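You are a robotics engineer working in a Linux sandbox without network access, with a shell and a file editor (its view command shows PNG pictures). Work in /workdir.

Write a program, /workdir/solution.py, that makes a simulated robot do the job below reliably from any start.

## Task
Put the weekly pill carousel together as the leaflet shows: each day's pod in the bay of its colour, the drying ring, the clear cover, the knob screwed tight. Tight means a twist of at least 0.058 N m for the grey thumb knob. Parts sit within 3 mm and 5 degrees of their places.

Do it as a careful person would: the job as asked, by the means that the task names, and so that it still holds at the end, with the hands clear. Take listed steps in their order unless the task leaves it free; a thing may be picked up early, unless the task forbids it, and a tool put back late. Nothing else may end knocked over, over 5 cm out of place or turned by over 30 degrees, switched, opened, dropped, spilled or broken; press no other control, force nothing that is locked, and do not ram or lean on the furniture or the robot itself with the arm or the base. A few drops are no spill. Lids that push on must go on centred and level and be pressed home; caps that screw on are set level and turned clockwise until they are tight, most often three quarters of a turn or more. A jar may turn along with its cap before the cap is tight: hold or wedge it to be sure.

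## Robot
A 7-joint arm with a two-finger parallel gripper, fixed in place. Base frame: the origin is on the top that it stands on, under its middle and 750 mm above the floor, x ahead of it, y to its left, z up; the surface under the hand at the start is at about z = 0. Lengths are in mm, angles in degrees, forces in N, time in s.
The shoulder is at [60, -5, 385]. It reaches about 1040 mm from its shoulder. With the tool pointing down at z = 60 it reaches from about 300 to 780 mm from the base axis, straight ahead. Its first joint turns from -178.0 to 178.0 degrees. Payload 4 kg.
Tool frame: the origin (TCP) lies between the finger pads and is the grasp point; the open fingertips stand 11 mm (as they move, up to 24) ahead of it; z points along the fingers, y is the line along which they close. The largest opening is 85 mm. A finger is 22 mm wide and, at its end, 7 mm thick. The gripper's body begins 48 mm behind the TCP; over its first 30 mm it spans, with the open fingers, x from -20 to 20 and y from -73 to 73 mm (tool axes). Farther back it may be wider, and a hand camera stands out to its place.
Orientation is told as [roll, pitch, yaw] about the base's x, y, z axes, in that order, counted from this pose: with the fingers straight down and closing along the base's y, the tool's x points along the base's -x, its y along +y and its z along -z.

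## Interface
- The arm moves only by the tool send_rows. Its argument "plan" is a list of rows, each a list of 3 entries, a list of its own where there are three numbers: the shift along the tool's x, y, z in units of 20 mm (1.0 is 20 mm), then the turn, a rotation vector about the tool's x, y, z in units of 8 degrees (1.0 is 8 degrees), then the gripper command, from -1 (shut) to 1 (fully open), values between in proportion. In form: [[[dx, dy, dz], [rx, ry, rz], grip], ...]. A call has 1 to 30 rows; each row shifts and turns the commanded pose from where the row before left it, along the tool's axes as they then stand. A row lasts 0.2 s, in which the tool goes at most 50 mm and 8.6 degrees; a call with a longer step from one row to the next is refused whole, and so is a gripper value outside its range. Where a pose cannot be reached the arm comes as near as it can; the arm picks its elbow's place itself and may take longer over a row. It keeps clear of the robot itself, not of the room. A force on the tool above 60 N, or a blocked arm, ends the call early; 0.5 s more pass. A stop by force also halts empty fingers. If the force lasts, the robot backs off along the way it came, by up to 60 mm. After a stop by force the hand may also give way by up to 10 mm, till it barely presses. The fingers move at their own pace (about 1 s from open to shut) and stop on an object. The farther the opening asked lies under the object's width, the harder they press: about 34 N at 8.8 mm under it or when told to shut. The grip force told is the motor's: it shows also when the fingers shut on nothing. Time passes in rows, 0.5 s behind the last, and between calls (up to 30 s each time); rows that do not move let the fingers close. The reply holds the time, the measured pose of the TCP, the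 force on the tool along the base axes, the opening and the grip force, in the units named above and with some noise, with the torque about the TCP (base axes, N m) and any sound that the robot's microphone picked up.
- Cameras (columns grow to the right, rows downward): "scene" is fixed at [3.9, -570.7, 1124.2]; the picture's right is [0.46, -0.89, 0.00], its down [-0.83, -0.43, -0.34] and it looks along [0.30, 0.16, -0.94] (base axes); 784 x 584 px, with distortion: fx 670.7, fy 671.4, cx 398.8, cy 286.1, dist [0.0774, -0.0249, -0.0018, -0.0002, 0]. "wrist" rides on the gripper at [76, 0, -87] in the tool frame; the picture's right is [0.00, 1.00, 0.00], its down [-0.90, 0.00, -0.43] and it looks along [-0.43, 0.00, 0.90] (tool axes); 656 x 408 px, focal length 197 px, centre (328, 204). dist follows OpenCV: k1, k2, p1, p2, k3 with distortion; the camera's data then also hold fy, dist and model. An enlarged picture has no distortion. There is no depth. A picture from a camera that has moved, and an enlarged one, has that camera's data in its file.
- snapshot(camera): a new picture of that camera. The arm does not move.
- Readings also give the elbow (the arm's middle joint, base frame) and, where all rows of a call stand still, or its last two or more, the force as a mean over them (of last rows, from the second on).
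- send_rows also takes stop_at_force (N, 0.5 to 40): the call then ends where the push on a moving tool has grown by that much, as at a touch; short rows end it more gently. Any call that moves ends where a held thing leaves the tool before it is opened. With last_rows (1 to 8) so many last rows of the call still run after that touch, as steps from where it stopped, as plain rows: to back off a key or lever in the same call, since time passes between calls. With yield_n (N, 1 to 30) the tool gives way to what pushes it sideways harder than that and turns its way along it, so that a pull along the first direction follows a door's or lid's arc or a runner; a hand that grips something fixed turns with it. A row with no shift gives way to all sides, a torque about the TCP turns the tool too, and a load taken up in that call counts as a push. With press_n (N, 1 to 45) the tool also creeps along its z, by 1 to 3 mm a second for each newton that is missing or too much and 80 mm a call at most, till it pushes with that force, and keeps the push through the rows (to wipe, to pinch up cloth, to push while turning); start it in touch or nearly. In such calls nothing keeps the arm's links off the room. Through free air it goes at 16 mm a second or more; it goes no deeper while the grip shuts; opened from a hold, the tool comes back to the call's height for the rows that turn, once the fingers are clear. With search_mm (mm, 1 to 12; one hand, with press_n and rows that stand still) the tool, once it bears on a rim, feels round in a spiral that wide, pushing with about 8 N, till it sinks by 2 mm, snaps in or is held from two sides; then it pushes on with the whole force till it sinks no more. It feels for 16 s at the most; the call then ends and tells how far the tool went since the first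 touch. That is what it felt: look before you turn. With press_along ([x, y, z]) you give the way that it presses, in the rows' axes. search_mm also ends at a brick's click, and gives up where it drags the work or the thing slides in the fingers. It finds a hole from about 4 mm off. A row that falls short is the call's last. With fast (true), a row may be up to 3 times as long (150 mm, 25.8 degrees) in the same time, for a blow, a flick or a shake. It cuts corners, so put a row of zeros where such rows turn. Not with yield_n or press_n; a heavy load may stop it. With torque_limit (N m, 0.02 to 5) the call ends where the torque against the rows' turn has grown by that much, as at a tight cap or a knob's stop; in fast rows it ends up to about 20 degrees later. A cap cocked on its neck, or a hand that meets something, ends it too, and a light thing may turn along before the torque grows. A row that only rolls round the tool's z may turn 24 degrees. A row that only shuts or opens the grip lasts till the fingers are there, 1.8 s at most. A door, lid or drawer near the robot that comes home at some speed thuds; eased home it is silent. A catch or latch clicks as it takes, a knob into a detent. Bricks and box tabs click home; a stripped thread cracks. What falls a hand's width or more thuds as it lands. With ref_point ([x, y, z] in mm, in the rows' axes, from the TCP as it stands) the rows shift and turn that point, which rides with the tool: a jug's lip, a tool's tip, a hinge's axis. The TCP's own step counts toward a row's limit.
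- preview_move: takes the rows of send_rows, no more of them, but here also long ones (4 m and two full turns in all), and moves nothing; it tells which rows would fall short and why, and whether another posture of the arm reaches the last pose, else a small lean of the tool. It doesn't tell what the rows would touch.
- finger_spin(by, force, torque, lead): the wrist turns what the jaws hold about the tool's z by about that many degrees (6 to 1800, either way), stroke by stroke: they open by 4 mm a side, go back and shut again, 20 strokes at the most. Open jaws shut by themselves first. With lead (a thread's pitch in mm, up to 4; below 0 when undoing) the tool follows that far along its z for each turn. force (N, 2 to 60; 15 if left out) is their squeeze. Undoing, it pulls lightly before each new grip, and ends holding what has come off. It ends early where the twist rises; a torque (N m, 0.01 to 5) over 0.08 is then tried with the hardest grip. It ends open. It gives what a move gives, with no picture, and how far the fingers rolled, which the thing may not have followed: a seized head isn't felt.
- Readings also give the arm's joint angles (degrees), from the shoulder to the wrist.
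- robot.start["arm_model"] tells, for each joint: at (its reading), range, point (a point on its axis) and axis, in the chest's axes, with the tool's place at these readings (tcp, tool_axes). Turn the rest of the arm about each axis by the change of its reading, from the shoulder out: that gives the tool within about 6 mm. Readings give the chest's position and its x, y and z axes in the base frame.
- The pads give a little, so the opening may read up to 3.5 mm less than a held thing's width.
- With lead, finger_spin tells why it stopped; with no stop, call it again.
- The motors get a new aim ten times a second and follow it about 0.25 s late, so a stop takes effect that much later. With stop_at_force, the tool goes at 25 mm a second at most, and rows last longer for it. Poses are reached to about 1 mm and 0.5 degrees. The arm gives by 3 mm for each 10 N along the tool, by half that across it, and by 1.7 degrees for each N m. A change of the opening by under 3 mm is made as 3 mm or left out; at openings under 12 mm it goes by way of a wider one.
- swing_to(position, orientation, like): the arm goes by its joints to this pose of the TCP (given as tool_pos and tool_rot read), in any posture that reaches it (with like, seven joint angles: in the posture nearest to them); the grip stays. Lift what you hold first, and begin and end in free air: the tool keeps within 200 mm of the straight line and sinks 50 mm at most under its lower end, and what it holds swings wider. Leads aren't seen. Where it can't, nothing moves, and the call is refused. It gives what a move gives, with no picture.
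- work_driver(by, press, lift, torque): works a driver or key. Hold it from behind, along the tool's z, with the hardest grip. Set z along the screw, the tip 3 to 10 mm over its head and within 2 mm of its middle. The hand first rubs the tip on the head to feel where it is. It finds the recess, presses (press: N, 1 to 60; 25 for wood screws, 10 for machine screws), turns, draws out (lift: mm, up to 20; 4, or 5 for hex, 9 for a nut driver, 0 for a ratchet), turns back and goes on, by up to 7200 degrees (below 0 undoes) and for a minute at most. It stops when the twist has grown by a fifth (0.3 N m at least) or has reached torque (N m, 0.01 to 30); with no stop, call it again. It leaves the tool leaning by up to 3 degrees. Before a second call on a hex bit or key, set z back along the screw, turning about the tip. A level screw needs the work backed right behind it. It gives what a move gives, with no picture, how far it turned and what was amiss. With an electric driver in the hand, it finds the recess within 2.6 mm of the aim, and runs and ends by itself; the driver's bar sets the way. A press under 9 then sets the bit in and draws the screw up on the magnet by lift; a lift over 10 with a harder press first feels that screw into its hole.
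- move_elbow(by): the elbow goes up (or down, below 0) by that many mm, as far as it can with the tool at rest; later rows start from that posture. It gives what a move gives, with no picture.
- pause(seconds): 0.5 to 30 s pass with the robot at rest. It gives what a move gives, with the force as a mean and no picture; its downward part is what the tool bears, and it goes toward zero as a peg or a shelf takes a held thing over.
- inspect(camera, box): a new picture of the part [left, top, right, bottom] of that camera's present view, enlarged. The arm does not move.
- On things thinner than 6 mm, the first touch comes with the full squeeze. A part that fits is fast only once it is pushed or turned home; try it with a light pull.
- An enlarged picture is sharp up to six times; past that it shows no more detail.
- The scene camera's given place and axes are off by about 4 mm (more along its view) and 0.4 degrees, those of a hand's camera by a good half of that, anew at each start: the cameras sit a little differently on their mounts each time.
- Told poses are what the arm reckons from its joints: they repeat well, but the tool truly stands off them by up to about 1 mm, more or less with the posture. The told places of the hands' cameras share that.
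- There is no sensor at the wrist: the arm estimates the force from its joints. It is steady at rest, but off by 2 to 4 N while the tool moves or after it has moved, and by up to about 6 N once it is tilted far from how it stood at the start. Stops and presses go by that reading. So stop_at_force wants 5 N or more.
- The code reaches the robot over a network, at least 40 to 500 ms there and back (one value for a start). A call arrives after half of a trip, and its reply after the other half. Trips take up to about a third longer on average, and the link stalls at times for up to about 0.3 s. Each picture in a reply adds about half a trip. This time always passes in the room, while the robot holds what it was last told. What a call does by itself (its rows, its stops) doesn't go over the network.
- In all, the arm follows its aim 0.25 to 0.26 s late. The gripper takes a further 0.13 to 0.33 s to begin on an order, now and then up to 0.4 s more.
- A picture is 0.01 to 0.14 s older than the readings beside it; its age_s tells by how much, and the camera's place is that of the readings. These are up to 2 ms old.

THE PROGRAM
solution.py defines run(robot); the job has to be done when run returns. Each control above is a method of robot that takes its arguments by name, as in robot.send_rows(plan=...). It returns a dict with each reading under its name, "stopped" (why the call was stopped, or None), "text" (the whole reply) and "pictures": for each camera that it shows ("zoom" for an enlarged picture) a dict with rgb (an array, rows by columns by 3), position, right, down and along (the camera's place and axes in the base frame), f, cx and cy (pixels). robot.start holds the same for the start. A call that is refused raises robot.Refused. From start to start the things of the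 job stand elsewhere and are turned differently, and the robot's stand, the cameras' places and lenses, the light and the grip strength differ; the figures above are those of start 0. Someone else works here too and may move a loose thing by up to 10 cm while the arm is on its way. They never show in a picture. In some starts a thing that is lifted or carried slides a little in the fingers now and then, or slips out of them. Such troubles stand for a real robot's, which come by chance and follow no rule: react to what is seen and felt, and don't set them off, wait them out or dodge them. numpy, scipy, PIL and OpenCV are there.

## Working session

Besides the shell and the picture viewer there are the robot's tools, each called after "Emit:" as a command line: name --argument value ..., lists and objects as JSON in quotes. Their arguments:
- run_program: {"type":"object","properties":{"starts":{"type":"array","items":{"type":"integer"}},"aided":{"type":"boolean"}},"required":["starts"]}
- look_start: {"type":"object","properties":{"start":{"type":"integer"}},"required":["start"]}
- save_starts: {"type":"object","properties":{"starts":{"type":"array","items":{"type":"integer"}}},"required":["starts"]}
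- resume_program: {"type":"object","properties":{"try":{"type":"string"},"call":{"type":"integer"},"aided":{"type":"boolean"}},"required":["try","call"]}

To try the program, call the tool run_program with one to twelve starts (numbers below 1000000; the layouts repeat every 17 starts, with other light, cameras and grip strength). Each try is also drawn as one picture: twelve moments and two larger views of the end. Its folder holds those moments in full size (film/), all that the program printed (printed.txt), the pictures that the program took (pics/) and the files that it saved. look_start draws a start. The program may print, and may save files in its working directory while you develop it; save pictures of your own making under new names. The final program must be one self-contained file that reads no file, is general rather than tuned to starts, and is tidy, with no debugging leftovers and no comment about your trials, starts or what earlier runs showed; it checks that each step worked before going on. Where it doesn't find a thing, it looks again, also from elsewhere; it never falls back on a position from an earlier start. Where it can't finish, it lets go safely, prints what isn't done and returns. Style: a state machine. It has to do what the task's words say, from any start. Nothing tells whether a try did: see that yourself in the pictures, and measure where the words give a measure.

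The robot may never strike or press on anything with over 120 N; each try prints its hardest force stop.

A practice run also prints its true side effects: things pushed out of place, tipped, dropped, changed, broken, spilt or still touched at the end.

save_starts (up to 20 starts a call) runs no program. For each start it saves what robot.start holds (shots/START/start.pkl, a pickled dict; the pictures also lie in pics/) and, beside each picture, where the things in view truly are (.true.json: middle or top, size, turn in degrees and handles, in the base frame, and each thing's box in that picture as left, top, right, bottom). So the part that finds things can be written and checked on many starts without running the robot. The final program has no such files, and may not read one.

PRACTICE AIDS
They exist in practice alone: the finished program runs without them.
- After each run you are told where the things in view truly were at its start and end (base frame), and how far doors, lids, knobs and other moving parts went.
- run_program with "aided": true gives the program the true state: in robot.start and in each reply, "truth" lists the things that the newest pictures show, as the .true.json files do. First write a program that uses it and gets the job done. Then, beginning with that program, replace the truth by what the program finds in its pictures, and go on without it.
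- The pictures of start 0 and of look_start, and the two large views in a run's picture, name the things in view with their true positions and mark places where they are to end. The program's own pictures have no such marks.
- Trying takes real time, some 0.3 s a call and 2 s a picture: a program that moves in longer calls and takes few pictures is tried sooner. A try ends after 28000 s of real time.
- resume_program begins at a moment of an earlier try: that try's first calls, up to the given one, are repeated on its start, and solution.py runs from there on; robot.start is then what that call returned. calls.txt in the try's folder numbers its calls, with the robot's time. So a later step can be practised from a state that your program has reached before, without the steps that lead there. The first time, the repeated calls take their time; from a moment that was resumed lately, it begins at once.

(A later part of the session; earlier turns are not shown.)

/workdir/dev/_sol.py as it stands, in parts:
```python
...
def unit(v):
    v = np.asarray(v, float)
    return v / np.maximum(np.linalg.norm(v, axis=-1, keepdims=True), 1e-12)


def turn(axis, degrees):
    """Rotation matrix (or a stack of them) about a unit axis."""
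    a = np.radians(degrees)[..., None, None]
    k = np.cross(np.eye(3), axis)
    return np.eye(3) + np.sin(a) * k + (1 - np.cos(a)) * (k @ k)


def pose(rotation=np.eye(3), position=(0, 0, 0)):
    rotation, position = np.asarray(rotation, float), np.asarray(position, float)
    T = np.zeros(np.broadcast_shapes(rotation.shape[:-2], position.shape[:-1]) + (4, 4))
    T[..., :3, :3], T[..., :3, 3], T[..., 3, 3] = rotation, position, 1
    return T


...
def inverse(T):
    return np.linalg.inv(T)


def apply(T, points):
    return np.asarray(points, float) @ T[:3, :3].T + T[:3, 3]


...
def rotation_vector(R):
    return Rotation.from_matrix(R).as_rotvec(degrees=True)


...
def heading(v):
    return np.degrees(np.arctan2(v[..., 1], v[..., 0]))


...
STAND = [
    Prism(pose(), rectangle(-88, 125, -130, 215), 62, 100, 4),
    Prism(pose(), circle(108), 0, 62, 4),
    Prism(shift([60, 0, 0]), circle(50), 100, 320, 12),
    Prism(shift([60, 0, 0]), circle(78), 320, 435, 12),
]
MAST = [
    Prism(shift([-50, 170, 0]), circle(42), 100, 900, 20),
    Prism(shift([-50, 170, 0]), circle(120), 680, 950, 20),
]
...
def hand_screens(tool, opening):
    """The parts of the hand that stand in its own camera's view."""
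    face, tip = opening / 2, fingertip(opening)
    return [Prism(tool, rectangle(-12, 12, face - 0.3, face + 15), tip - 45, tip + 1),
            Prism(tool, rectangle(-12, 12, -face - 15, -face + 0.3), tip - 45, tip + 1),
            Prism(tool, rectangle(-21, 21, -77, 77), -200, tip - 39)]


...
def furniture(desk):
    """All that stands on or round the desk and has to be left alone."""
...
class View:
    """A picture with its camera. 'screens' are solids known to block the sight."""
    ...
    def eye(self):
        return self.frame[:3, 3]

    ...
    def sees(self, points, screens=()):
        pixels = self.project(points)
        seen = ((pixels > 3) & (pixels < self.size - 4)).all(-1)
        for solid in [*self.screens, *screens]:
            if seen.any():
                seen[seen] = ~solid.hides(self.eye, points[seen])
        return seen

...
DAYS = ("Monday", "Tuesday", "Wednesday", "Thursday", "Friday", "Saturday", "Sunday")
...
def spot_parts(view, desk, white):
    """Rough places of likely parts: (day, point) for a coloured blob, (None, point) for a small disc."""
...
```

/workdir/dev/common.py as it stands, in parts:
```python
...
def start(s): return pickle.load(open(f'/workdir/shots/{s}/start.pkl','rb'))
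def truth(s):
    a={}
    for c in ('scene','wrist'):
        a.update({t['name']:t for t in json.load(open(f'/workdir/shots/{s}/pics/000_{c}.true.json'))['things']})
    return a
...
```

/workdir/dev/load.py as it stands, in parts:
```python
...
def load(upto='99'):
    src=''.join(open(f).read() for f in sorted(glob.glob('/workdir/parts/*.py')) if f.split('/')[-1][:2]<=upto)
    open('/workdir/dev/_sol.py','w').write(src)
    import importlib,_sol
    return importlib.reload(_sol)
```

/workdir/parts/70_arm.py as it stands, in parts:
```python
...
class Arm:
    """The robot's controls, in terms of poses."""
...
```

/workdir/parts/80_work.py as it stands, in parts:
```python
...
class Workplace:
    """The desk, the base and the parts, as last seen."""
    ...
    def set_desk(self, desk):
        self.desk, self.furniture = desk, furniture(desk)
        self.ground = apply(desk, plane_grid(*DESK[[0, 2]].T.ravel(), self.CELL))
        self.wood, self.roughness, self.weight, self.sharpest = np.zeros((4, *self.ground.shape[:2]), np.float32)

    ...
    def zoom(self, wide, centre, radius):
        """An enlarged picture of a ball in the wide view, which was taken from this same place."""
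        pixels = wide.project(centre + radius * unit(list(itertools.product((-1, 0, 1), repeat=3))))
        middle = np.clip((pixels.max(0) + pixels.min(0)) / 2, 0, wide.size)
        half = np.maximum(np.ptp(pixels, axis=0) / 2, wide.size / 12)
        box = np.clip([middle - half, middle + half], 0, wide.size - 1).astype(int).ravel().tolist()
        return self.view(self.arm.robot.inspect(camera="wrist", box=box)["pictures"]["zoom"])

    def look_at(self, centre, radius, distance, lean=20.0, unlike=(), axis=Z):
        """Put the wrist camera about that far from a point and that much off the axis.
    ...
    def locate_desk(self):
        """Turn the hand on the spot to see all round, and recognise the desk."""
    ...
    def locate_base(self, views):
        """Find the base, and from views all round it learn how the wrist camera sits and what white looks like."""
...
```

```bash
cd /workdir && cat parts/60_find.py parts/70_arm.py
```

```text
# ----------------------------------------------------------------------------
# Finding the desk, the base and the parts
# ----------------------------------------------------------------------------

def plane_grid(x0, x1, y0, y1, step, z=0.0):
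    x, y = np.meshgrid(np.arange(x0, x1, step), np.arange(y0, y1, step))
    return np.stack([x, y, np.full(x.shape, z)], -1).astype(float)


def within(outline, points, border=0.0):
    """Which points lie in a rectangle, grown by the border."""
    return ((points[..., :2] > outline[0] - border) & (points[..., :2] < outline[2] + border)).all(-1)


class Desk:
    """The edges by which the workplace is recognised."""

    middle = np.r_[DESK.mean(0), 0]

    def __init__(self):
        self.lines = joined([dotted(at_height(DESK, 0)[[3, 0, 1, 2]], 20, closed=False),
                             dotted(at_height(MAT, 0), 15),
                             dotted(at_height(ORGANISER, 0)[:2], 10, closed=False),
                             dotted(at_height(ORGANISER, ORGANISER_HEIGHT)[[2, 3, 0]], 10, closed=False)])
        self.screens = [Prism(pose(), ORGANISER, 0, ORGANISER_HEIGHT, -3), leaflet(pose()), shelf(pose())]

    def edges(self, eye):
        points, tangents = self.lines
        shown = ~np.any([solid.hides(eye, points) for solid in self.screens], axis=0)
        return points[shown], tangents[shown]


def find_desk(views):
    """Pose of the desk and how well it fits: first by the dark mat, then by its edges."""
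    cell = 15.0
    ground = plane_grid(-1500, 1800, -1700, 1700, cell)
    darkness, looks = np.zeros((2, *ground.shape[:2]))
    for view in views:
        seen = view.sees(ground) & (unit(view.eye - ground)[..., 2] > 0.35)
        colour = view.sample(cv2.blur(view.rgb, (3, 3)), view.project(ground)) + 1.0
        light = colour.max(2)
        seen &= light - colour.min(2) < 0.33 * np.maximum(light, 60)
        darkness += seen * np.tanh(5 * np.log(0.52 * np.percentile(view.rgb.max(2), 80) / light))
        looks += seen
    darkness = np.float32(darkness / np.maximum(looks, 2))
    patch = plane_grid(-840, 841, -840, 841, cell)
    guesses = []
    for yaw in np.arange(0.0, 360.0, 3.0):
        local = patch @ turn(Z, yaw) + Desk.middle
        expected = np.where(within(MAT, local), 1.0, -1.0 * within(DESK, local) - 0.5 * within(MAT, local, 120))
        expected[within(rectangle(-150, 600, -120, 210), local)] = 0
        score = cv2.matchTemplate(darkness, np.float32(expected), cv2.TM_CCORR)
        spot = np.unravel_index(score.argmax(), score.shape)
        guesses.append((score[spot], pose(turn(Z, yaw), ground[spot] - patch[0, 0]) @ shift(-Desk.middle)))
    scores = np.array([score for score, _ in guesses])
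    peaks = [i for i in np.argsort(-scores) if scores[i] == np.roll(scores, 3 - i)[:7].max()]
    model = Desk()

    def refined(guess):
        return fit(model, guess, views, (200, 200, 0.01, 0.001, 0.001, 20), (60, 45, 30, 20, 12, 8))[0]

    def evidence(frame):
        hits = confirmed(model, frame, views, 7.0)
        return hits.sum() - 1.5 * (~hits).sum()

    rough = [refined(guesses[i][1]) for i in peaks[:3]]
    best = max((refined(frame @ shift(step * X)) for frame in rough for step in range(-320, 321, 80)), key=evidence)
    return best, support(model, best, views, 7.0)


DAYS = ("Monday", "Tuesday", "Wednesday", "Thursday", "Friday", "Saturday", "Sunday")
HUES = np.array([358, 27, 53, 112, 176, 220, 280])
HUE_SPREADS = np.array([16, 13, 14, 30, 21, 20, 30])
LEAST_SATURATIONS = np.array([0.5, 0.66, 0.6, 0.4, 0.45, 0.56, 0.4])


def hue_and_saturation(view, white):
    balanced = cv2.GaussianBlur(view.rgb.astype(np.float32) / np.float32(white), (0, 0), 0.8)
    hue, _, value = cv2.split(cv2.cvtColor(balanced, cv2.COLOR_RGB2HSV))
    return hue, (value - balanced.min(2)) / np.maximum(value, 32)


def day_masks(view, white):
    """For each day, where the picture has its colour."""
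    hue, saturation = hue_and_saturation(view, white)
    return [((abs((hue - centre + 180) % 360 - 180) < spread) & (saturation > least)).astype(np.uint8)
            for centre, spread, least in zip(HUES, HUE_SPREADS, LEAST_SATURATIONS)]


def wood_mask(view, white):
    hue, saturation = hue_and_saturation(view, white)
    return ((abs(hue - 36) < 14) & (saturation > 0.33) & (saturation < 0.68)).astype(np.float32)


def spot_base(view, desk, base, white):
    """How well the picture shows a wheel of the seven colours (0 to 1), and its rough pose."""
    cell = 4.0
    ground = apply(desk, plane_grid(*DESK[[0, 2]].T.ravel(), cell))
    colours = []
    for day, mask in enumerate(day_masks(view, white)):
        points = ground + (base.FLOOR + POD.height * (day not in base.empty_bays)) * Z
        colours.append(cv2.blur(view.sample(np.float32(mask), view.project(points)) * view.sees(points), (11, 11)))
    best = (0.0, desk)
    for yaw in np.arange(0.0, 360.0, 4.0):
        offsets = np.rint(52 / cell * compass(yaw + base.BAY_STEP * np.arange(7))).astype(int)
        score = np.mean([np.roll(colour, (-dy, -dx), (0, 1)) for colour, (dx, dy, _) in zip(colours, offsets)], 0)
        spot = np.unravel_index(score.argmax(), score.shape)
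        if score[spot] > best[0]:
            best = (score[spot], pose(desk[:3, :3] @ turn(Z, yaw), ground[spot]))
    return best


def spot_parts(view, desk, white):
    """Rough places of likely parts: (day, point) for a coloured blob, (None, point) for a small disc."""
    cell = 2.0
    plane = apply(desk, plane_grid(*DESK[[0, 2]].T.ravel(), cell, 25.0))
    pixels = view.project(plane)
    seen = view.sees(plane[::2, ::2]) & (unit(view.eye - plane[::2, ::2])[..., 2] > 0.55)
    seen = cv2.resize(np.uint8(seen), plane.shape[1::-1], interpolation=cv2.INTER_NEAREST)
    inner = cv2.erode(seen, np.ones((15, 15), np.uint8)) > 0
    spots, coloured = [], np.zeros(seen.shape, np.float32)
    for day, mask in enumerate(day_masks(view, white)):
        flat = cv2.morphologyEx(view.sample(mask, pixels) * seen, cv2.MORPH_CLOSE, np.ones((5, 5), np.uint8))
        coloured += flat
        _, _, stats, centres = cv2.connectedComponentsWithStats(flat)
        for area, (column, row) in zip(stats[1:, 4] * cell ** 2, np.rint(centres[1:]).astype(int)):
            if area > 600 and inner[row, column]:
                spots.append((day, plane[row, column]))
    maps = edge_maps(view.sample(view.channels, pixels) / 2)
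    angles = np.arange(24) * 15.0
    score = np.max([np.mean([np.roll(maps[k % 12], (-dy, -dx), (0, 1))
                             for k, (dx, dy, _) in enumerate(np.rint(radius / cell * compass(angles)).astype(int))], 0)
                    for radius in (14.5, 16.5, 18.5)], 0)
    score *= inner & (cv2.blur(coloured, (11, 11)) < 0.3)
    peaks = np.argwhere((score > 0.4) & (score == cv2.dilate(score, np.ones((15, 15), np.uint8))))
    return spots + [(None, plane[tuple(peak)]) for peak in sorted(peaks, key=lambda p: -score[tuple(p)])[:8]]


def resting_rotations(shape, tumbled):
    """Rotations in which a part may lie: upright or leaning a little or, if tumbled, any other way."""
    if tumbled:
        leans = [(40, 45), (60, 30), (90, 15)] if shape.round else [(32, 45), (55, 45)]
    else:
        leans = [(0, 360), (14, 60), (27, 30)] if shape.round else [(0, 360), (14, 60)]
    tilts = [turn(compass(way), lean) for lean, step in leans for way in np.arange(0.0, 360.0, step)]
    if shape.round:
        return tilts
    if tumbled:
        tilts += [align(-compass(face), Z) for face in (-115.7, -14, 0, 14, 115.7, 180)]
    return [turn(Z, yaw) @ tilt for tilt in tilts for yaw in np.arange(0.0, 360.0, 10.0)]


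def search(shape, view, image, centre, leeway, tumbled=False):
    """Best pose of a part that lies about the centre, with its support."""
    guesses = likely_poses(shape.handle, view, image, centre, resting_rotations(shape, tumbled), leeway, 4)
    return max((fit(shape.handle, guess, [view], reaches=(3, 3, 2, 1.2, 0.8, 0.8)) for guess in guesses),
               key=lambda entry: entry[1])


# ----------------------------------------------------------------------------
# Planning and making moves
# ----------------------------------------------------------------------------

CAMERA = np.array([76.0, 0.0, -87.0])


def between(start, goal, shares):
    """Poses on the straight way from one pose to another."""
    spin = Rotation.from_rotvec(np.outer(shares, rotation_vector(start[:3, :3].T @ goal[:3, :3])), degrees=True)
    return pose(start[:3, :3] @ spin.as_matrix(), start[:3, 3] + np.outer(shares, goal[:3, 3] - start[:3, 3]))


class Space:
    """The room that a hand of the given balls, and the arm behind it, have among solids."""

    SWIVELS = np.array([0, 20, -20, 40, -40, 65, -65, 90, -90], float)

    def __init__(self, kinematics, solids, balls):
        self.kinematics, self.solids, self.balls = kinematics, solids, balls

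    def hand_gap(self, poses):
        return clearance(carried(poses, self.balls), self.balls[:, 3], self.solids + STAND + MAST)

    def gap(self, postures):
        tools, joints, _ = self.kinematics.forward(postures)
        return np.minimum(self.hand_gap(tools), clearance(*arm_balls(joints), self.solids + MAST))

    def postures(self, goals, swivels=SWIVELS):
        """Free postures for the goals: the goal's index, the posture and how awkward it is."""
        free = np.flatnonzero(self.hand_gap(goals) > 0)
        index, swivel, flip = (a.ravel() for a in np.meshgrid(free, swivels, [False, True], indexing="ij"))
        if len(index) == 0:
            return index, np.zeros((0, 7)), np.zeros(0)
        q, good = self.kinematics.solve(goals[index], swivel, flip)
        index, swivel, q = index[good], swivel[good], q[good]
        room = clearance(*arm_balls(self.kinematics.forward(q)[1]), self.solids + MAST, 40.0)
        awkward = (0.5 * abs(swivel) + 0.2 * abs(q[:, 4]) + (40 - room)
                   + 3 * np.maximum(0, 15 - abs(q[:, 5])) + 3 * np.maximum(0, 10 - self.kinematics.slack(q)))
        return index[room > 3], q[room > 3], awkward[room > 3]

    def glide(self, postures, starts, goals):
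        """Postures after straight moves that keep the tool's turn, and which of them go smoothly."""
        good = np.ones(len(postures), bool)
        steps = int(np.linalg.norm(goals[:, :3, 3] - starts[:, :3, 3], axis=1).max(initial=0) / 12) + 1
        for share in np.arange(1, steps + 1) / steps:
            onward, reached = self.kinematics.follow(postures, starts + share * (goals - starts), 2)
            good &= reached & (abs(onward - postures).max(1) < 14) & (self.gap(onward) > 0)
            postures = onward
        return postures, good

    def route(self, start, goal, effort=30):
        """Postures to pass on the way to the goal, or None. Ways are tested only once they look shortest."""
        nodes = [start, goal]
        for end in (start, goal):
            tool = self.kinematics.forward(end)[0]
            out = unit((tool[0, :3, 3] - self.kinematics.shoulder) * [1, 1, 0])
            for step in (25 * Z, 20 * Z - 25 * out, 20 * Z + 20 * out, -40 * out):
                q, reached = end, True
                for count in range(1, 7):
                    q, fine = self.kinematics.follow(q, shift(count * step) @ tool, 3)
                    reached &= fine[0]
                    if reached and count % 2 == 0:
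                        nodes.append(q[0])
            ready = np.array([heading(out), 25, 0, 100, 0, 55, end[6]])
            nodes += [end + share * (ready - end) for share in (0.2, 0.5, 1.0)]
        dice, nodes = np.random.default_rng(effort), np.array(nodes)
        first, second = nodes[dice.integers(len(nodes), size=(2, effort))]
        mixed = np.where(dice.random((effort, 7)) < 0.5, first, second) + dice.normal(0, 10, (effort, 7))
        nodes = np.vstack([nodes, mixed[self.kinematics.slack(mixed) > 0]])
        gaps = self.gap(nodes)
        nodes = nodes[(gaps > 3) | (np.arange(len(nodes)) < 2)]
        apart = abs(nodes[:, None] - nodes)
        cost = apart.max(2) + 0.4 * np.linalg.norm(apart[..., :6], axis=2) + 15
        tested = np.zeros(cost.shape, bool)
        for _ in range(8 * effort):
            before = dijkstra(cost, indices=0, return_predecessors=True)[1]
            path = [1]
            while path[0] > 0:
                path.insert(0, before[path[0]])
            if path[0] < 0:
                return None
            untested = [leg for leg in zip(path, path[1:]) if not tested[leg]]
            if not untested:
                return nodes[path[1:]]
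            for a, b in untested:
                count = int(apart[a, b] @ [14, 14, 9, 10, 5, 6, 2] / 14) + 3
                needed = np.zeros(count) if a else np.minimum(0, gaps[0] - 1 + np.arange(count))
                tested[a, b] = tested[b, a] = True
                if (self.gap(np.linspace(nodes[a], nodes[b], count)) < needed).any():
                    cost[a, b] = cost[b, a] = np.inf
        return None


class Arm:
    """The robot's controls, in terms of poses."""

    def __init__(self, robot):
        self.robot, self.reading = robot, robot.start
        self.kinematics = Kinematics(robot.start)
        self.aim, self.opening = self.tool, FULL_OPENING

    @property
    def tool(self):
        spin = Rotation.from_euler("xyz", self.reading["tool_rot"], degrees=True)
        return pose(spin.as_matrix() @ FINGERS_DOWN, self.reading["tool_pos"])

    @property
    def posture(self):
        return np.array(self.reading["joint angles"], float)

    @property
    def width(self):
        return self.reading["width"]

    def call(self, control, aim=None, **arguments):
        """Work a control that leaves the tool aimed at 'aim'; False if it was refused or stopped."""
        try:
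            self.reading = getattr(self.robot, control)(**arguments)
        except self.robot.Refused:
            return False
        done = not self.reading["stopped"] and (aim is None or gap(aim, self.tool)[0] < 6)
        self.aim = aim if done and aim is not None else self.tool
        return done

    def swing(self, posture, goal=None):
        """Go by the joints to a posture, in stages if the tool would stray far from the straight line."""
        tools = self.kinematics.forward(np.linspace(self.posture, posture, 13))[0]
        track = tools[:, :3, 3]
        stray = np.linalg.norm(track - np.linspace(track[0], track[-1], 13), axis=1).max()
        sag = track[[0, -1], 2].min() - track[:, 2].min()
        if stray > 140 or sag > 35:
            return self.swing((self.posture + posture) / 2) and self.swing(posture, goal)
        goal = tools[-1] if goal is None else goal
        orientation = Rotation.from_matrix(goal[:3, :3] @ FINGERS_DOWN).as_euler("xyz", degrees=True)
        return self.call("swing_to", goal, position=goal[:3, 3].tolist(), orientation=orientation.tolist(),
                         like=posture.tolist())

    def travel(self, space, posture, goal):
        """Go round all obstacles to a pose, arriving in the given posture."""
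        for effort in (20, 80):
            way = space.route(self.posture, posture, effort)
            if way is not None:
                return all(self.swing(q) for q in way[:-1]) and self.swing(posture, goal)
        return False

    def row(self, step=np.eye(4)):
        return [(step[:3, 3] / 20).tolist(), (rotation_vector(step[:3, :3]) / 8).tolist(),
                2 * self.opening / FULL_OPENING - 1]

    def slide(self, goal, pace=10.0, **stops):
        """Go straight to a pose, by 'pace' mm a row."""
        distance, angle = gap(self.aim, goal)
        count = int(min(29, max(distance / pace, angle / 4))) + 1
        stages = between(self.aim, goal, np.linspace(0, 1, count + 1))
        return self.call("send_rows", goal, plan=[self.row(s) for s in inverse(stages[:-1]) @ stages[1:]], **stops)

    def grip(self, opening):
        self.opening = float(np.clip(opening, 0, FULL_OPENING))
        return self.call("send_rows", self.aim, plan=[self.row()] * 2)
```

```bash
cd /workdir && cat parts/80_work.py dev/build.py dev/load.py dev/common.py dev/x_survey.py dev/t6.py
```

```text
# ----------------------------------------------------------------------------
# What is known of the workplace, and how the robot looks at it
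# ----------------------------------------------------------------------------

GOOD_SUPPORT = 0.62
BOARD_TOP = 10.5


@dataclass(eq=False)
class Part:
    name: str
    shape: Shape
    seat: np.ndarray
    day: int = None
    frame: np.ndarray = None
    fitted: bool = False

    @property
    def centre(self):
        return apply(self.frame, self.shape.middle)


class Workplace:
    """The desk, the base and the parts, as last seen."""

    CELL = 4.0

    def __init__(self, arm):
        self.arm, self.base = arm, Base()
        self.desk = self.base_frame = self.ground = None
        self.furniture, self.mount, self.white = [], np.eye(4), np.ones(3)
        pods = [Part(f"{DAYS[day]}'s pod", POD, self.base.bay(day) @ shift([Base.BAY_RADIUS, 0, Base.FLOOR]), day)
                for day in (2, 1, 0, 6, 5, 4, 3)]
        self.ring = Part("the drying ring", RING, shift(Base.HUB_TOP * Z))
        self.cover = Part("the cover", COVER, shift(Base.RIM_TOP * Z))
        self.knob = Part("the knob", KNOB, shift((Base.RIM_TOP + COVER.height) * Z))
        self.parts = pods + [self.ring, self.cover, self.knob]
        self.dismissed = []

    def set_desk(self, desk):
        self.desk, self.furniture = desk, furniture(desk)
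        self.ground = apply(desk, plane_grid(*DESK[[0, 2]].T.ravel(), self.CELL))
        self.wood, self.roughness, self.weight, self.sharpest = np.zeros((4, *self.ground.shape[:2]), np.float32)

    # Obstacles

    def things(self, but=None, margin=0.0):
        """The base and the parts as solids."""
        solids = [] if self.base_frame is None else self.base.solids(self.base_frame, margin)
        for part in self.parts:
            if part is not but and part.frame is not None:
                solids += part.shape.solids(part.frame, margin)
        return solids

    def boards(self):
        wooden = cv2.morphologyEx(np.uint8(self.wood > 0.4 * self.weight), cv2.MORPH_OPEN, np.ones((5, 5), np.uint8))
        outlines = [cv2.boxPoints(cv2.minAreaRect(contour)) * self.CELL + DESK[0]
                    for contour in cv2.findContours(wooden, cv2.RETR_EXTERNAL, cv2.CHAIN_APPROX_SIMPLE)[0]
                    if cv2.contourArea(contour) * self.CELL ** 2 > 4000]
        return [Prism(self.desk, outline.astype(float), -20, BOARD_TOP - 3, 4) for outline in outlines]

    def space(self, balls, but=None, close=False):
        """Room for travelling or, with small margins, for working close to things."""
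        top = Prism(pose(), rectangle(-3000, 3000, -3000, 3000), -500, 0, 2 if close else 24)
        solids = self.things(but, 1.0) + self.boards() if close else self.things(but, 8.0)
        return Space(self.arm.kinematics, [top] + self.furniture + solids, balls)

    # Taking pictures

    def view(self, picture):
        return View(picture, self.mount, hand_screens(self.arm.tool, self.arm.width) + STAND + MAST + self.furniture)

    def snapshot(self):
        return self.view(self.arm.robot.snapshot(camera="wrist")["pictures"]["wrist"])

    def zoom(self, wide, centre, radius):
        """An enlarged picture of a ball in the wide view, which was taken from this same place."""
        pixels = wide.project(centre + radius * unit(list(itertools.product((-1, 0, 1), repeat=3))))
        middle = np.clip((pixels.max(0) + pixels.min(0)) / 2, 0, wide.size)
        half = np.maximum(np.ptp(pixels, axis=0) / 2, wide.size / 12)
        box = np.clip([middle - half, middle + half], 0, wide.size - 1).astype(int).ravel().tolist()
        return self.view(self.arm.robot.inspect(camera="wrist", box=box)["pictures"]["zoom"])

    def look_at(self, centre, radius, distance, lean=20.0, unlike=(), axis=Z):
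        """Put the wrist camera about that far from a point and that much off the axis.

        unlike: places of earlier views, whose directions are to be avoided.
        """
        arm, space = self.arm, self.space(hand_balls(self.arm.opening))
        out = heading(centre - arm.kinematics.shoulder)
        tilts = [turn(Y, pitch) for pitch in (45, 25, 0, -25, -45, -65)] + [turn(X, 25), turn(X, -25)]
        R = np.array([turn(Z, out) @ tilt @ turn(Z, yaw) @ FINGERS_DOWN for tilt in tilts for yaw in range(15, 360, 30)])
        sights = [(turn(Y, -slant)[:, 2], distance * far) for slant in (0, 14, 26) for far in (1, 1.3, 1.7)]
        goals = np.concatenate([pose(R, centre - R @ (CAMERA + far * sight)) for sight, far in sights])
        eyes = goals[:, :3, 3] + goals[:, :3, :3] @ CAMERA
        penalty = (2 * np.maximum(0, abs(angle_between(eyes - centre, axis) - lean) - 6)
                   + 120 * (np.linalg.norm(eyes - centre, axis=1) / distance - 1) + 3 * (15 - space.hand_gap(goals)))
        for eye in unlike:
            penalty += 8 * np.maximum(0, 40 - angle_between(eyes - centre, eye - centre))
        usable = (angle_between(eyes - centre, Z) < 60) & (goals[:, 2, 3] > 75)
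        goals, eyes, penalty = goals[usable], eyes[usable], penalty[usable]
        index, postures, awkward = space.postures(goals, [0, 35, -35, 75, -75])
        cost = penalty[index] + 0.5 * awkward + 0.6 * abs(postures - arm.posture).max(1)
        rim, tries = centre + at_height(circle(radius, 8), 0), 0
        for k in np.argsort(cost)[:600]:
            goal, eye = goals[index[k]], eyes[index[k]]
            if any(solid.hides(eye, rim).sum() > 2 for solid in STAND + self.furniture):
                continue
            if arm.travel(space, postures[k], goal):
                return self.snapshot()
            tries += 1
            if tries == 8:
                break
        return None

    # The desk and the base

    def locate_desk(self):
        """Turn the hand on the spot to see all round, and recognise the desk."""
        arm, views = self.arm, [self.snapshot()]
        for _ in range(2):
            roll = (arm.posture[6] + 300) % 360 - 180
            if arm.swing(np.r_[arm.posture[:6], np.clip(roll, -165, 165)]):
                views.append(self.snapshot())
        scene = View(arm.robot.snapshot(camera="scene")["pictures"]["scene"], screens=views[-1].screens)
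        desk, quality = find_desk(views + [scene])
        self.set_desk(desk)
        return views if quality > 0.5 else None

    def sight_base(self, wide, guess, leeway, depths=(0,)):
        """An enlarged picture of the base, the pose that it shows and the support for that pose."""
        middle = apply(guess, Base.middle)
        view = self.zoom(wide, middle, Base.RADIUS + 6 + leeway)
        view.screens += [part.shape.handle.solid(guess @ part.seat, 1.5) for part in self.parts if part.fitted]
        rotations, found = turn(Z, heading(guess[:3, 0]) + np.arange(-9.0, 10.0, 3.0)), []
        for depth in depths:
            centre = middle + depth * unit(middle - view.eye)
            rough = likely_poses(self.base, view, view.channels / 3, centre, rotations, leeway, 1)[0]
            found.append(fit(self.base, rough, [view], (20, 20, 10, 0.1, 0.1, 10), (2, 2, 1.5, 1, 1)))
        return view, *max(found, key=lambda entry: entry[1])

    def locate_base(self, views):
        """Find the base, and from views all round it learn how the wrist camera sits and what white looks like."""
        score, guess = max((spot_base(view, self.desk, self.base, self.white) for view in views), key=lambda e: e[0])
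        if score < 0.25:
            return False
        self.base_frame, sightings, eyes = guess, [], []
        for lean, distance in ((5, 260), (40, 220), (40, 220), (40, 220), (40, 320)):
            wide = self.look_at(apply(guess, Base.middle), Base.RADIUS, distance, lean, eyes)
            if wide is not None:
                views.append(wide)
                eyes.append(wide.eye)
                view, frame, quality = self.sight_base(wide, guess, 18, (0, -7, 7))
                if quality > GOOD_SUPPORT:
                    sightings.append((view, frame))
                    guess = frame
        if len(sightings) < 3:
            self.base_frame = None
            return False
        self.base_frame, self.mount = calibrate(self.base, sightings)
        rim = at_height(circle((Base.RADIUS + Base.RIM_INSIDE) / 2, 36), Base.RIM_TOP)
        white = np.median(np.vstack([v.sample(v.rgb, v.project(apply(frame, rim))) for v, frame in sightings]), 0)
        self.white = white / white.mean()
        return True
import glob,sys
src=''.join(open(f).read() for f in sorted(glob.glob('/workdir/parts/*.py')))
for f in sys.argv[1:]: src+='\n\n'+open(f).read()
open('/workdir/solution.py','w').write(src)
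compile(src,'s','exec')
import glob,types,sys
def load(upto='99'):
    src=''.join(open(f).read() for f in sorted(glob.glob('/workdir/parts/*.py')) if f.split('/')[-1][:2]<=upto)
    open('/workdir/dev/_sol.py','w').write(src)
    import importlib,_sol
    return importlib.reload(_sol)
import pickle,numpy as np,json,cv2
from scipy.spatial.transform import Rotation as Rot
np.set_printoptions(precision=2,suppress=True,linewidth=170)
ROOM={}
for s in (1,4,5,8,9,10,12,14,15): ROOM[s]=(330,663,0)
for s in (0,6): ROOM[s]=(663,-230,-90)
for s in (2,3,7): ROOM[s]=(737.5,200.5,-45)
ROOM[11]=(663,270,-90);ROOM[13]=(613,-380,-90);ROOM[16]=(663,-330,-90)
def Rz(a): return Rot.from_euler('z',a,degrees=True).as_matrix()
def start(s): return pickle.load(open(f'/workdir/shots/{s}/start.pkl','rb'))
def truth(s):
    a={}
    for c in ('scene','wrist'):
        a.update({t['name']:t for t in json.load(open(f'/workdir/shots/{s}/pics/000_{c}.true.json'))['things']})
    return a
def proj(c,P):
    d=np.asarray(P,float)-c['position'];z=d@c['along'];z=np.where(z>1,z,np.nan)
    x=d@c['right']/z;y=d@c['down']/z
    if 'dist' in c:
        k1,k2,p1,p2,k3=c['dist'];r=x*x+y*y;g=1+k1*r+k2*r*r+k3*r**3
        x,y=x*g+2*p1*x*y+p2*(r+2*x*x),y*g+p1*(r+2*y*y)+2*p2*x*y
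        x=np.where(r<3,x,np.nan)
    return np.nan_to_num(np.stack([c['cx']+c['f']*x,c['cy']+c.get('fy',c['f'])*y],-1),nan=-9)
def ortho(c,T,z,x0,x1,y0,y1,res,grid=100):
    X,Y=np.meshgrid(np.arange(x0,x1,res),np.arange(y1,y0,-res))
    P=np.stack([X,Y,X*0+z],-1)@Rz(T[2]).T+[T[0],T[1],0]
    u=proj(c,P).astype(np.float32)
    im=cv2.remap(np.ascontiguousarray(c['rgb'][:,:,::-1]),u[...,0],u[...,1],cv2.INTER_LINEAR)
    im=(255*(im/255.)**.7).astype(np.uint8)
    if grid:
        for x in range(int(np.ceil(x0/grid)*grid),int(x1),grid):
            i=int((x-x0)/res);im[::4,i]=(0,255,255);cv2.putText(im,str(x),(i+2,10),0,.35,(0,255,255))
        for y in range(int(np.ceil(y0/grid)*grid)+grid,int(y1),grid):
            i=int((y1-y)/res);im[i,::4]=(0,255,255);cv2.putText(im,str(y),(2,i-2),0,.35,(0,255,255))
    return im
import glob
def pics(run):
    out=[]
    for f in sorted(glob.glob(f'/workdir/runs/{run}/pics/*.png'),key=lambda f:int(f.split('/')[-1].split('_')[0])):
        p={k:(np.array(v) if isinstance(v,list) else v) for k,v in json.load(open(f[:-3]+'json')).items()}
        p['rgb']=cv2.imread(f)[:,:,::-1].copy();p['name']=f.split('/')[-1][:-4]
        if 'dist' not in p:
            Rc=np.c_[p['right'],p['down'],p['along']];Rt=np.c_[[0,1,0],[-.9021,0,-.4314],[-.4314,0,.9021]]
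            R=Rot.from_matrix(Rc@Rt.T).as_matrix();T=np.eye(4);T[:3,:3]=R;T[:3,3]=p['position']-R@[75,0,-87.5];p['tool']=T
        out.append(p)
    return out
def show(im,g=.75): return (255*(im[:,:,::-1]/255.)**g).astype(np.uint8).copy()
def dots(im,U,col=(255,0,255),r=1):
    for u in U:
        if np.isfinite(u).all() and abs(u).max()<5000: cv2.circle(im,tuple(int(x) for x in u*16),int(16*r),col,-1,cv2.LINE_AA,4)
    return im
def sheet(ims,n,name='a',sc=1):
    h=max(i.shape[0] for i in ims);w=max(i.shape[1] for i in ims)
    ims=[np.pad(i,((0,h-i.shape[0]),(0,w-i.shape[1]),(0,0))) for i in ims]
    ims+= [ims[0]*0]*(-len(ims)%n)
    im=np.vstack([np.hstack(ims[i:i+n]) for i in range(0,len(ims),n)])
    cv2.imwrite(f'/workdir/v/{name}.png',cv2.resize(im,None,fx=sc,fy=sc,interpolation=cv2.INTER_AREA))
import pickle,time
np.set_printoptions(precision=2,suppress=True,linewidth=170)
def run(robot):
    log=open('log.txt','w');P=lambda *a:print(*a,file=log,flush=True)
    arm=Arm(robot);w=Workplace(arm);out=[]
    ov=w.view
    def view(p):
        out.append(dict(p=p,T=arm.tool,w=arm.width));return ov(p)
    w.view=view
    views=w.locate_desk();P('desk',w.desk[:3,3],heading(w.desk[:3,0]),views is not None)
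    sc=robot.snapshot(camera='scene')['pictures']['scene']
    known=np.array([(330,663,0),(663,-230,-90),(737.5,200.5,-45),(663,270,-90),(613,-380,-90),(663,-330,-90)])
    k=known[np.argmin(np.linalg.norm(known[:,:2]-w.desk[:2,3],axis=1))]
    if np.linalg.norm(k[:2]-w.desk[:2,3])<40:
        P('base',w.locate_base(views),w.base_frame[:3,3],heading(w.base_frame[:3,0])+90,w.mount[:3,3],rotation_vector(w.mount[:3,:3]),w.white,arm.reading['clock'])
        for x,y in [(-200,-230),(-150,-450),(200,-520),(520,-500),(520,-270)]:
            t=time.process_time();v=w.look_at(apply(w.desk,[x,y,20]),20,330,10);P((x,y),v is not None and v.eye,arm.reading['clock'],round(time.process_time()-t,1))
    pickle.dump(dict(views=out,scene=sc,desk=w.desk,base=w.base_frame,mount=w.mount,white=w.white),open('out.pkl','wb'))
from common import *
from load import load
globals().update(vars(load()))
import time
for s in (0,5,9,11,12,13):
    P=[p for p in pics(f'006_start{s}')][2:6];t=time.time()
    V=[View(p,screens=STAND+MAST+hand_screens(p.get('tool',P[2]['tool']),85)) for p in P]
    F,q=find_desk(V);r=ROOM[s];print(s,F[:2,3]-r[:2],round(q,2),round(time.time()-t,1),end=' | ')
    F,q=find_desk(V[:3]);print(F[:2,3]-r[:2],round(q,2))
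P=pics('006_start0');B=Base();T=pose(turn(Z,180.),[394,-383,0])
for p in P:
    if 'zoom' in p['name']:
        v=View(p,screens=hand_screens(p['tool'],85));m=apply(T,B.middle)
        for d in (0,-7,7):
            g=likely_poses(B,v,v.channels/3,m+d*unit(m-v.eye),turn(Z,180+np.arange(-9.,10,3)),18,1)[0]
            f,q=fit(B,g,[v],(20,20,10,.1,.1,10),(2,2,1.5,1,1));print(round(q,2),f[:3,3],end='')
        print()
```

View /workdir/start0/pics/000_scene.png

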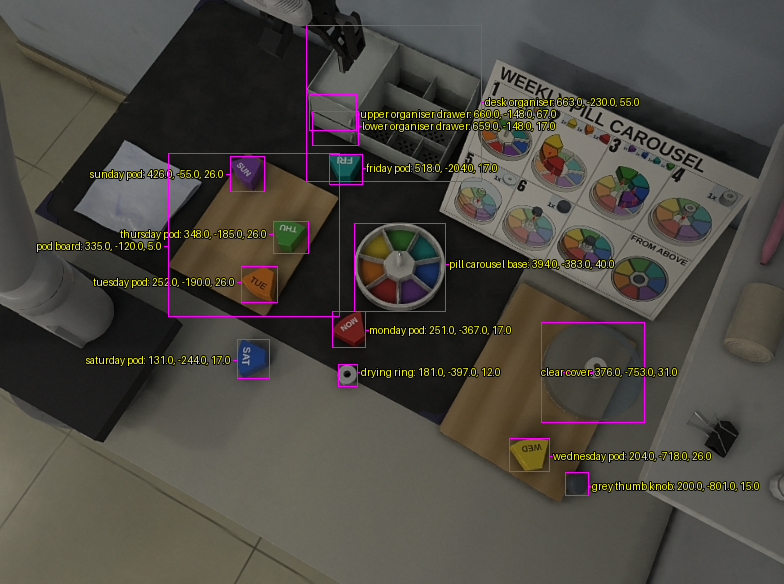

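```bash
cd /workdir/dev && python3 -c "
from common import *
t=truth(0)
for k in ('grey thumb knob','clear cover','monday pod','pod board'): print(t[k])
for s in range(17):
    a=truth(s);a.update(truth(s+17));sc=[x['name'] for x in json.load(open(f'/workdir/shots/{s}/pics/000_scene.true.json'))['things']]
    need=[d+'day pod' for d in 'mon tues wednes thurs fri satur sun'.split()]+['drying ring','clear cover','grey thumb knob','pill carousel base']
    print(s,'missing',[n for n in need if n not in a],'not in scene',[n[:5] for n in need if n not in sc],'other',[n for n in a if n not in need and 'organ' not in n])
"; ls ../runs/006_start9; head -c 600 ../runs/006_start9/calls.txt
```

```text
{'name': 'grey thumb knob', 'centre': [200.0, -801.0, 15.0], 'size': [30.0, 30.0, 18.0], 'yaw': -29.0, 'tilt': 28, 'foot_top_z': [-3.0, 32.0]}
{'name': 'clear cover', 'centre': [376.0, -753.0, 31.0], 'size': [160.0, 156.0, 45.0], 'yaw': 114.0, 'tilt': 0, 'foot_top_z': [9.0, 54.0], 'box': [0, 21, 72, 124]}
{'name': 'monday pod', 'centre': [251.0, -367.0, 17.0], 'size': [46.0, 59.0, 34.0], 'yaw': 64.0, 'tilt': 0, 'foot_top_z': [0.0, 34.0], 'box': [211, 0, 228, 11]}
{'name': 'pod board', 'centre': [335.0, -120.0, 5.0], 'size': [200.0, 260.0, 9.0], 'yaw': -90.0, 'tilt': 0, 'foot_top_z': [0.0, 9.0], 'box': [308, 0, 432, 127]}
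0 missing [] not in scene [] other ['pod board']
1 missing [] not in scene [] other ['pod board']
2 missing [] not in scene [] other []
3 missing [] not in scene [] other ['pod board', 'clear tape', 'white plastic pouch']
4 missing [] not in scene [] other ['pod board']
5 missing [] not in scene [] other ['cover board', 'binder clip', 'pod board', 'clear tape', 'white plastic pouch']
6 missing [] not in scene [] other ['binder clip', 'binder clip jaw', 'cover board', 'carousel leaflet', 'pod board']
7 missing [] not in scene [] other ['pod board']
8 missing [] not in scene ['sunda'] other ['pod board', 'binder clip', 'cover board']
9 missing [] not in scene [] other ['pod board', 'clear tape']
10 missing [] not in scene [] other ['binder clip', 'binder clip jaw', 'pod board', 'clear tape']
11 missing ['drying ring'] not in scene ['dryin'] other ['carousel leaflet', 'cover board', 'makeup brush', 'oil dropper bottle', 'polish remover bottle', 'clay mask jar', 'glue stick']
12 missing [] not in scene ['monda'] other ['pod board', 'clear tape']
13 missing [] not in scene ['frida'] other ['pod board', 'clear tape']
14 missing [] not in scene [] other ['pod board', 'clear tape', 'white plastic pouch']
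15 missing [] not in scene [] other ['pod board', 'clear tape']
16 missing [] not in scene [] other ['pod board', 'clear tape']
calls.txt
film
film.png
log.txt
out.pkl
pics
printed.txt
solution.py
1 0.3 s snapshot
2 13.7 s swing_to
3 14.2 s snapshot
4 21.5 s swing_to
5 21.9 s snapshot
6 22.7 s snapshot
7 25.0 s snapshot
8 28.8 s swing_to
9 29.3 s snapshot
10 30.1 s inspect
11 33.2 s swing_to
12 33.8 s snapshot
13 34.5 s inspect
14 39.2 s swing_to
15 39.6 s snapshot
16 40.3 s inspect
17 46.4 s swing_to
18 47.9 s swing_to
19 48.4 s snapshot
20 49.1 s inspect
21 54.3 s swing_to
22 54.7 s snapshot
23 55.4 s inspect
24 60.1 s swing_to
25 60.5 s snapshot
26 63.4 s swing_to
27 63.9 s snapshot
28 68.5 s swing_to
29 69.1 s snapshot
30 72.3 s swing_to
31 72.8 s snapshot
32 76.4 s swing_to
33 76.9
```

```bash
cd /workdir/dev && cat > t7.py <<'E'
from common import *
from load import load
globals().update(vars(load()))
import time
for s in (9,11,12,13):
    D=pickle.load(open(f'/workdir/runs/006_start{s}/out.pkl','rb'));tr=truth(s);tr.update(truth(s+17))
    F=furniture(D['desk']);print('==',s)
    names=list(tr);C=np.array([tr[n]['centre'] for n in names])
    for e in D['views']:
        if e['p']['f']>230: continue
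        v=View(e['p'],D['mount'],hand_screens(e['T'],e['w'])+STAND+MAST+F);t=time.time()
        sp=spot_parts(v,D['desk'],D['white']);o=[]
        for d,p in sp:
            if np.linalg.norm(p[:2]-D['base'][:2,3])<90: continue
            k=np.linalg.norm(C[:,:2]-p[:2],axis=1);j=k.argmin()
            o.append(f"{DAYS[d][:2] if d is not None else 'o'}:{names[j][:3] if k[j]<30 else '?'+str(apply(inverse(D['desk']),p)[:2].astype(int))}{int(k[j])}")
        print(v.eye.astype(int),round(time.time()-t,1),' '.join(o))
E
python3 t7.py
```

```text
== 9
[278 330 361] 0.2 Mo:mon5 Tu:tue3 Th:thu2 Fr:fri5 o:mon18 o:?[-130 -453]39 o:?[ 189 -745]202 o:?[ -32 -441]61 o:?[  77 -549]33 o:tue20
[396 261 361] 0.2 Tu:tue3 Th:thu2 Fr:fri4 o:fri15 o:?[ -29 -443]65 o:?[-192 -419]88 o:?[-146 -459]56 o:?[ 187 -155]140 o:?[-156 -203]95 o:?[-219 -381]46
[396 399 360] 0.2 Tu:tue2 We:wed4 Th:thu4 Fr:fri0 Sa:sat10 Su:sun5 o:gre1 o:fri5 o:?[-146 -451]53 o:?[ -28 -439]65 o:sat10 o:?[-239 -295]73 o:fri26
[507 362 284] 0.2 We:wed2 Th:thu2 Fr:fri2 Sa:sat9 o:gre1 o:sat9 o:gre19 o:?[-151 -197]92
[648 336 188] 0.1 o:?[ 199 -159]137 o:?[ 305 -439]56
[508 507 189] 0.2 
[544 199 170] 0.2 
[360 215 268] 0.2 Th:thu0 Fr:fri6 Sa:sat5 o:gre2 o:?[ 191 -157]139 o:gre26
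[209 438 344] 0.2 Tu:tue16 Fr:fri2 Su:sun1 o:tue10 o:cle23 o:?[ -34 -435]59 o:?[ -25 -321]30 o:?[-201 -413]78 o:?[-130 -449]37 o:?[-203 -443]98 o:?[-187 -445]92
[199 317 336] 0.2 Mo:mon5 Tu:tue4 Th:thu5 Fr:fri6 Su:sun2 o:mon18 o:?[ -34 -441]59 o:?[-133 -455]41 o:?[-166 -199]87 o:?[-229 -383]38 o:?[ -98 -407]31 o:?[-201 -419]82
[570  68 344] 0.2 Mo:mon1 We:wed0 Sa:sat5 o:gre2 o:cle18 o:?[ 531 -239]45 o:?[ 513 -519]77 o:?[ 623 -457]34 o:sat7 o:?[  97 -567]31
[776  85 338] 0.2 We:wed3 o:dry3
[797 299 339] 0.2 We:wed16 o:dry2 o:cle7 o:wed9 o:?[ 527 -505]94
== 11
[462  66 366] 0.2 Mo:mon6 Tu:tue7 o:cle25 o:?[ -39 -227]86
[576   0 366] 0.2 Mo:mon6 We:wed7 o:?[ 503 -506]153 o:cle25 o:?[ 490 -472]122 o:?[ 497 -448]100
[576 132 366] 0.2 Mo:mon2 We:wed10 Th:thu11 Fr:fri25 Sa:sat5 o:fri5 o:thu5 o:?[ -67 -506]37
[358 173 271] 0.2 Th:thu2 Fr:fri22 Sa:sat6 o:fri6 o:?[  -5 -444]56 o:?[ -29 -440]39
[465  53 188] 0.2 Th:thu26
[481 205 160] 0.2 Th:thu16 o:thu14 o:?[  52 -326]36 o:?[  34 -272]52 o:?[  60 -362]60
[216 224 171] 0.2 We:wed8 Th:thu2
[ 329 -115  239] 0.2 We:wed8
[504 437 339] 0.2 Mo:mon1 Tu:tue1 Th:thu7 Fr:fri12 Sa:sat7 Su:sun17 o:sun6 o:?[-221 -249]37 o:?[-265 -324]70 o:?[ -31 -496]34 o:?[ -17 -437]50
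[259 550 318] 0.2 Th:thu5 Fr:fri5 Sa:sat3 Su:sun3 o:sat22 o:?[-193 -478]117 o:?[-267 -436]115
[231  11 331] 0.1 We:wed2
[ 213 -206  342] 0.1 We:wed8 Fr:fri22 o:?[ 498 -500]151 o:gre7 o:?[ 502 -464]118 o:?[ 568 -476]85
[ 414 -186  342] 0.2 We:wed7 o:cle3 o:?[ 498 -504]154 o:gre6 o:?[ 498 -472]124 o:?[ 537 -210]97
== 12
[506 -49 391] 0.2 Tu:tue3 We:wed2 o:dry4 o:gre12 o:?[ 361 -522]46 o:?[ 331 -263]41
[ 619 -112  391] 0.2 Tu:tue16 We:wed1 Fr:fri6 o:gre2 o:?[ 597 -425]37 o:fri20
[618  17 390] 0.2 Fr:fri3 Sa:sat4 o:?[-171 -468]130 o:?[  -5 -398]47
[471 410 275] 0.2 Tu:tue4 Su:sun8 o:dry4 o:gre26 o:?[-175 -300]43 o:?[ -16 -221]101 o:?[-165 -387]49
[612 383 189] 0.1 Tu:tue19 o:dry8
[426 541 171] 0.2 
[368 313 192] 0.2 Tu:tue6
[254 475 239] 0.2 Sa:sat12 o:sat11 o:?[ -21 -483]38
[197 443 338] 0.2 Mo:mon0 Th:thu2 Su:sun6 o:?[-301 -446]86 o:?[-387 -389]123 o:sun28 o:?[-443 -451]195
[244 199 338] 0.2 Mo:mon6 Th:thu0 Sa:sat3 Su:sun0 o:?[-183 -463]125
[459 179 336] 0.2 Tu:tue2 We:wed2 Fr:fri3 o:dry4 o:gre2 o:?[  61 -540]34 o:fri28
[714 132 315] 0.2 o:gre2 o:cle20 o:?[ 699 -730]305
[727 330 314] 0.2 We:wed22 o:cle21 o:gre1 o:gre16 o:wed6 o:?[ 533 -357]103 o:?[ 525 -232]217
== 13
[ 197 -405  387] 0.3 Mo:mon6 Tu:tue3 We:wed2 Th:thu2 Sa:sat13 Su:sun4 o:dry7 o:?[ 451 -258]34 o:cle13 o:?[ -25 -226]75 o:?[ -19 -446]81 o:?[-125 -492]31 o:?[-379 -430]130
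[ 314 -471  386] 0.2 Mo:mon4 Tu:tue12 We:wed20 Th:thu4 Fr:fri10 Sa:sat4 Su:sun2 o:gre7 o:wed5 o:fri2 o:?[ 301 -750]139 o:?[ -17 -214]84 o:thu29 o:?[ -15 -440]82
[ 313 -337  387] 0.2 Mo:mon4 Tu:tue7 We:wed6 Th:thu2 Su:sun3 o:?[-185 -436]90 o:?[  65 -442]33 o:?[ -20 -440]76 o:?[ -25 -220]75 o:?[ -61 -218]40
[ 347 -516  283] 0.2 Tu:tue25 We:wed19 Su:sun4 o:wed6 o:cle14 o:?[ -47 -362]39
[ 445 -392  169] 0.2 
[ 302 -660  188] 0.1 
[ 491 -548  188] 0.2 
[ 110 -537  239] 0.2 Th:thu3 Su:sun10 o:dry10
[ 327 -238  343] 0.2 Mo:mon0 Th:thu2 Fr:fri6 o:fri4 o:?[ -29 -216]72 o:?[-443 -456]199 o:?[-189 -218]88 o:?[-361 -400]101 o:?[-261 -420]53
[ 178 -264  352] 0.2 Tu:tue2 We:wed4 Su:sun1 o:dry19 o:?[ -27 -446]74 o:?[-187 -440]87 o:?[-251 -462]96
[  33 -526  343] 0.2 Mo:mon7 We:wed2 Th:thu5 Sa:sat3 Su:sun7 o:gre11 o:?[ -19 -232]82 o:sat10 o:?[ -15 -452]82 o:?[ -47 -380]50 o:?[-117 -450]50
[ 105 -758  321] 0.2 o:dry2 o:sat29 o:?[ 507 -520]184
[ 301 -765  322] 0.2 o:cle5 o:dry3
```

```bash
cd /workdir && cat > dev/x_survey.py <<'E'
import pickle,time
np.set_printoptions(precision=2,suppress=True,linewidth=170)
def run(robot):
    log=open('log.txt','w');P=lambda *a:print(*a,file=log,flush=True)
    arm=Arm(robot);w=Workplace(arm);out=[]
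    tr={t['name']:t for t in robot.start['truth']}
    snap=robot.snapshot;scenes=[]
    class R:
        def __getattr__(s,n): return getattr(robot,n)
        def snapshot(s,camera):
            r=snap(camera=camera);tr.update({t['name']:t for t in r['truth']})
            if camera=='scene': scenes.append(r['pictures']['scene'])
            return r
    arm.robot=R()
    ov=w.view
    def view(p):
        out.append(dict(p=p,T=arm.tool,w=arm.width,truth=dict(tr)));return ov(p)
    w.view=view
    views=w.locate_desk();P('desk',w.desk[:3,3],heading(w.desk[:3,0]),views is not None)
    known=np.array([(330,663,0),(663,-230,-90),(737.5,200.5,-45),(663,270,-90),(613,-380,-90),(663,-330,-90)])
    k=known[np.argmin(np.linalg.norm(known[:,:2]-tr['desk organiser']['centre'][:2],axis=1))]
    w.set_desk(pose(turn(Z,k[2]),[k[0],k[1],0]));n=len(out)
    views=[View(e['p'],screens=hand_screens(e['T'],e['w'])+STAND+MAST+w.furniture) for e in out]+[View(scenes[0])]
    P('base',w.locate_base(views),w.base_frame[:3,3],heading(w.base_frame[:3,0])+90,tr['pill carousel base'],w.mount[:3,3],rotation_vector(w.mount[:3,:3]),w.white,arm.reading['clock'])
    for x,y in [(-200,-230),(-150,-450),(200,-520),(520,-500),(520,-270)]:
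        t=time.process_time();v=w.look_at(apply(w.desk,[x,y,20]),20,330,10);P((x,y),v is not None and v.eye,arm.reading['clock'],round(time.process_time()-t,1))
        for name in ('drying ring','clear cover','grey thumb knob'):
            if v is not None and name in tr:
                c=np.array(tr[name]['centre'])+(14.5*Z if 'cover' in name else 0)
                if v.sees(c[None])[0] and unit(v.eye-c)[2]>.6: w.zoom(v,c,45)
    pickle.dump(dict(views=out,spin=n,scene=scenes[0],scene0=robot.start['pictures']['scene'],desk=w.desk,base=w.base_frame,mount=w.mount,white=w.white),open('out.pkl','wb'))
E
python3 dev/build.py dev/x_survey.py
```

```text
(no output)
```

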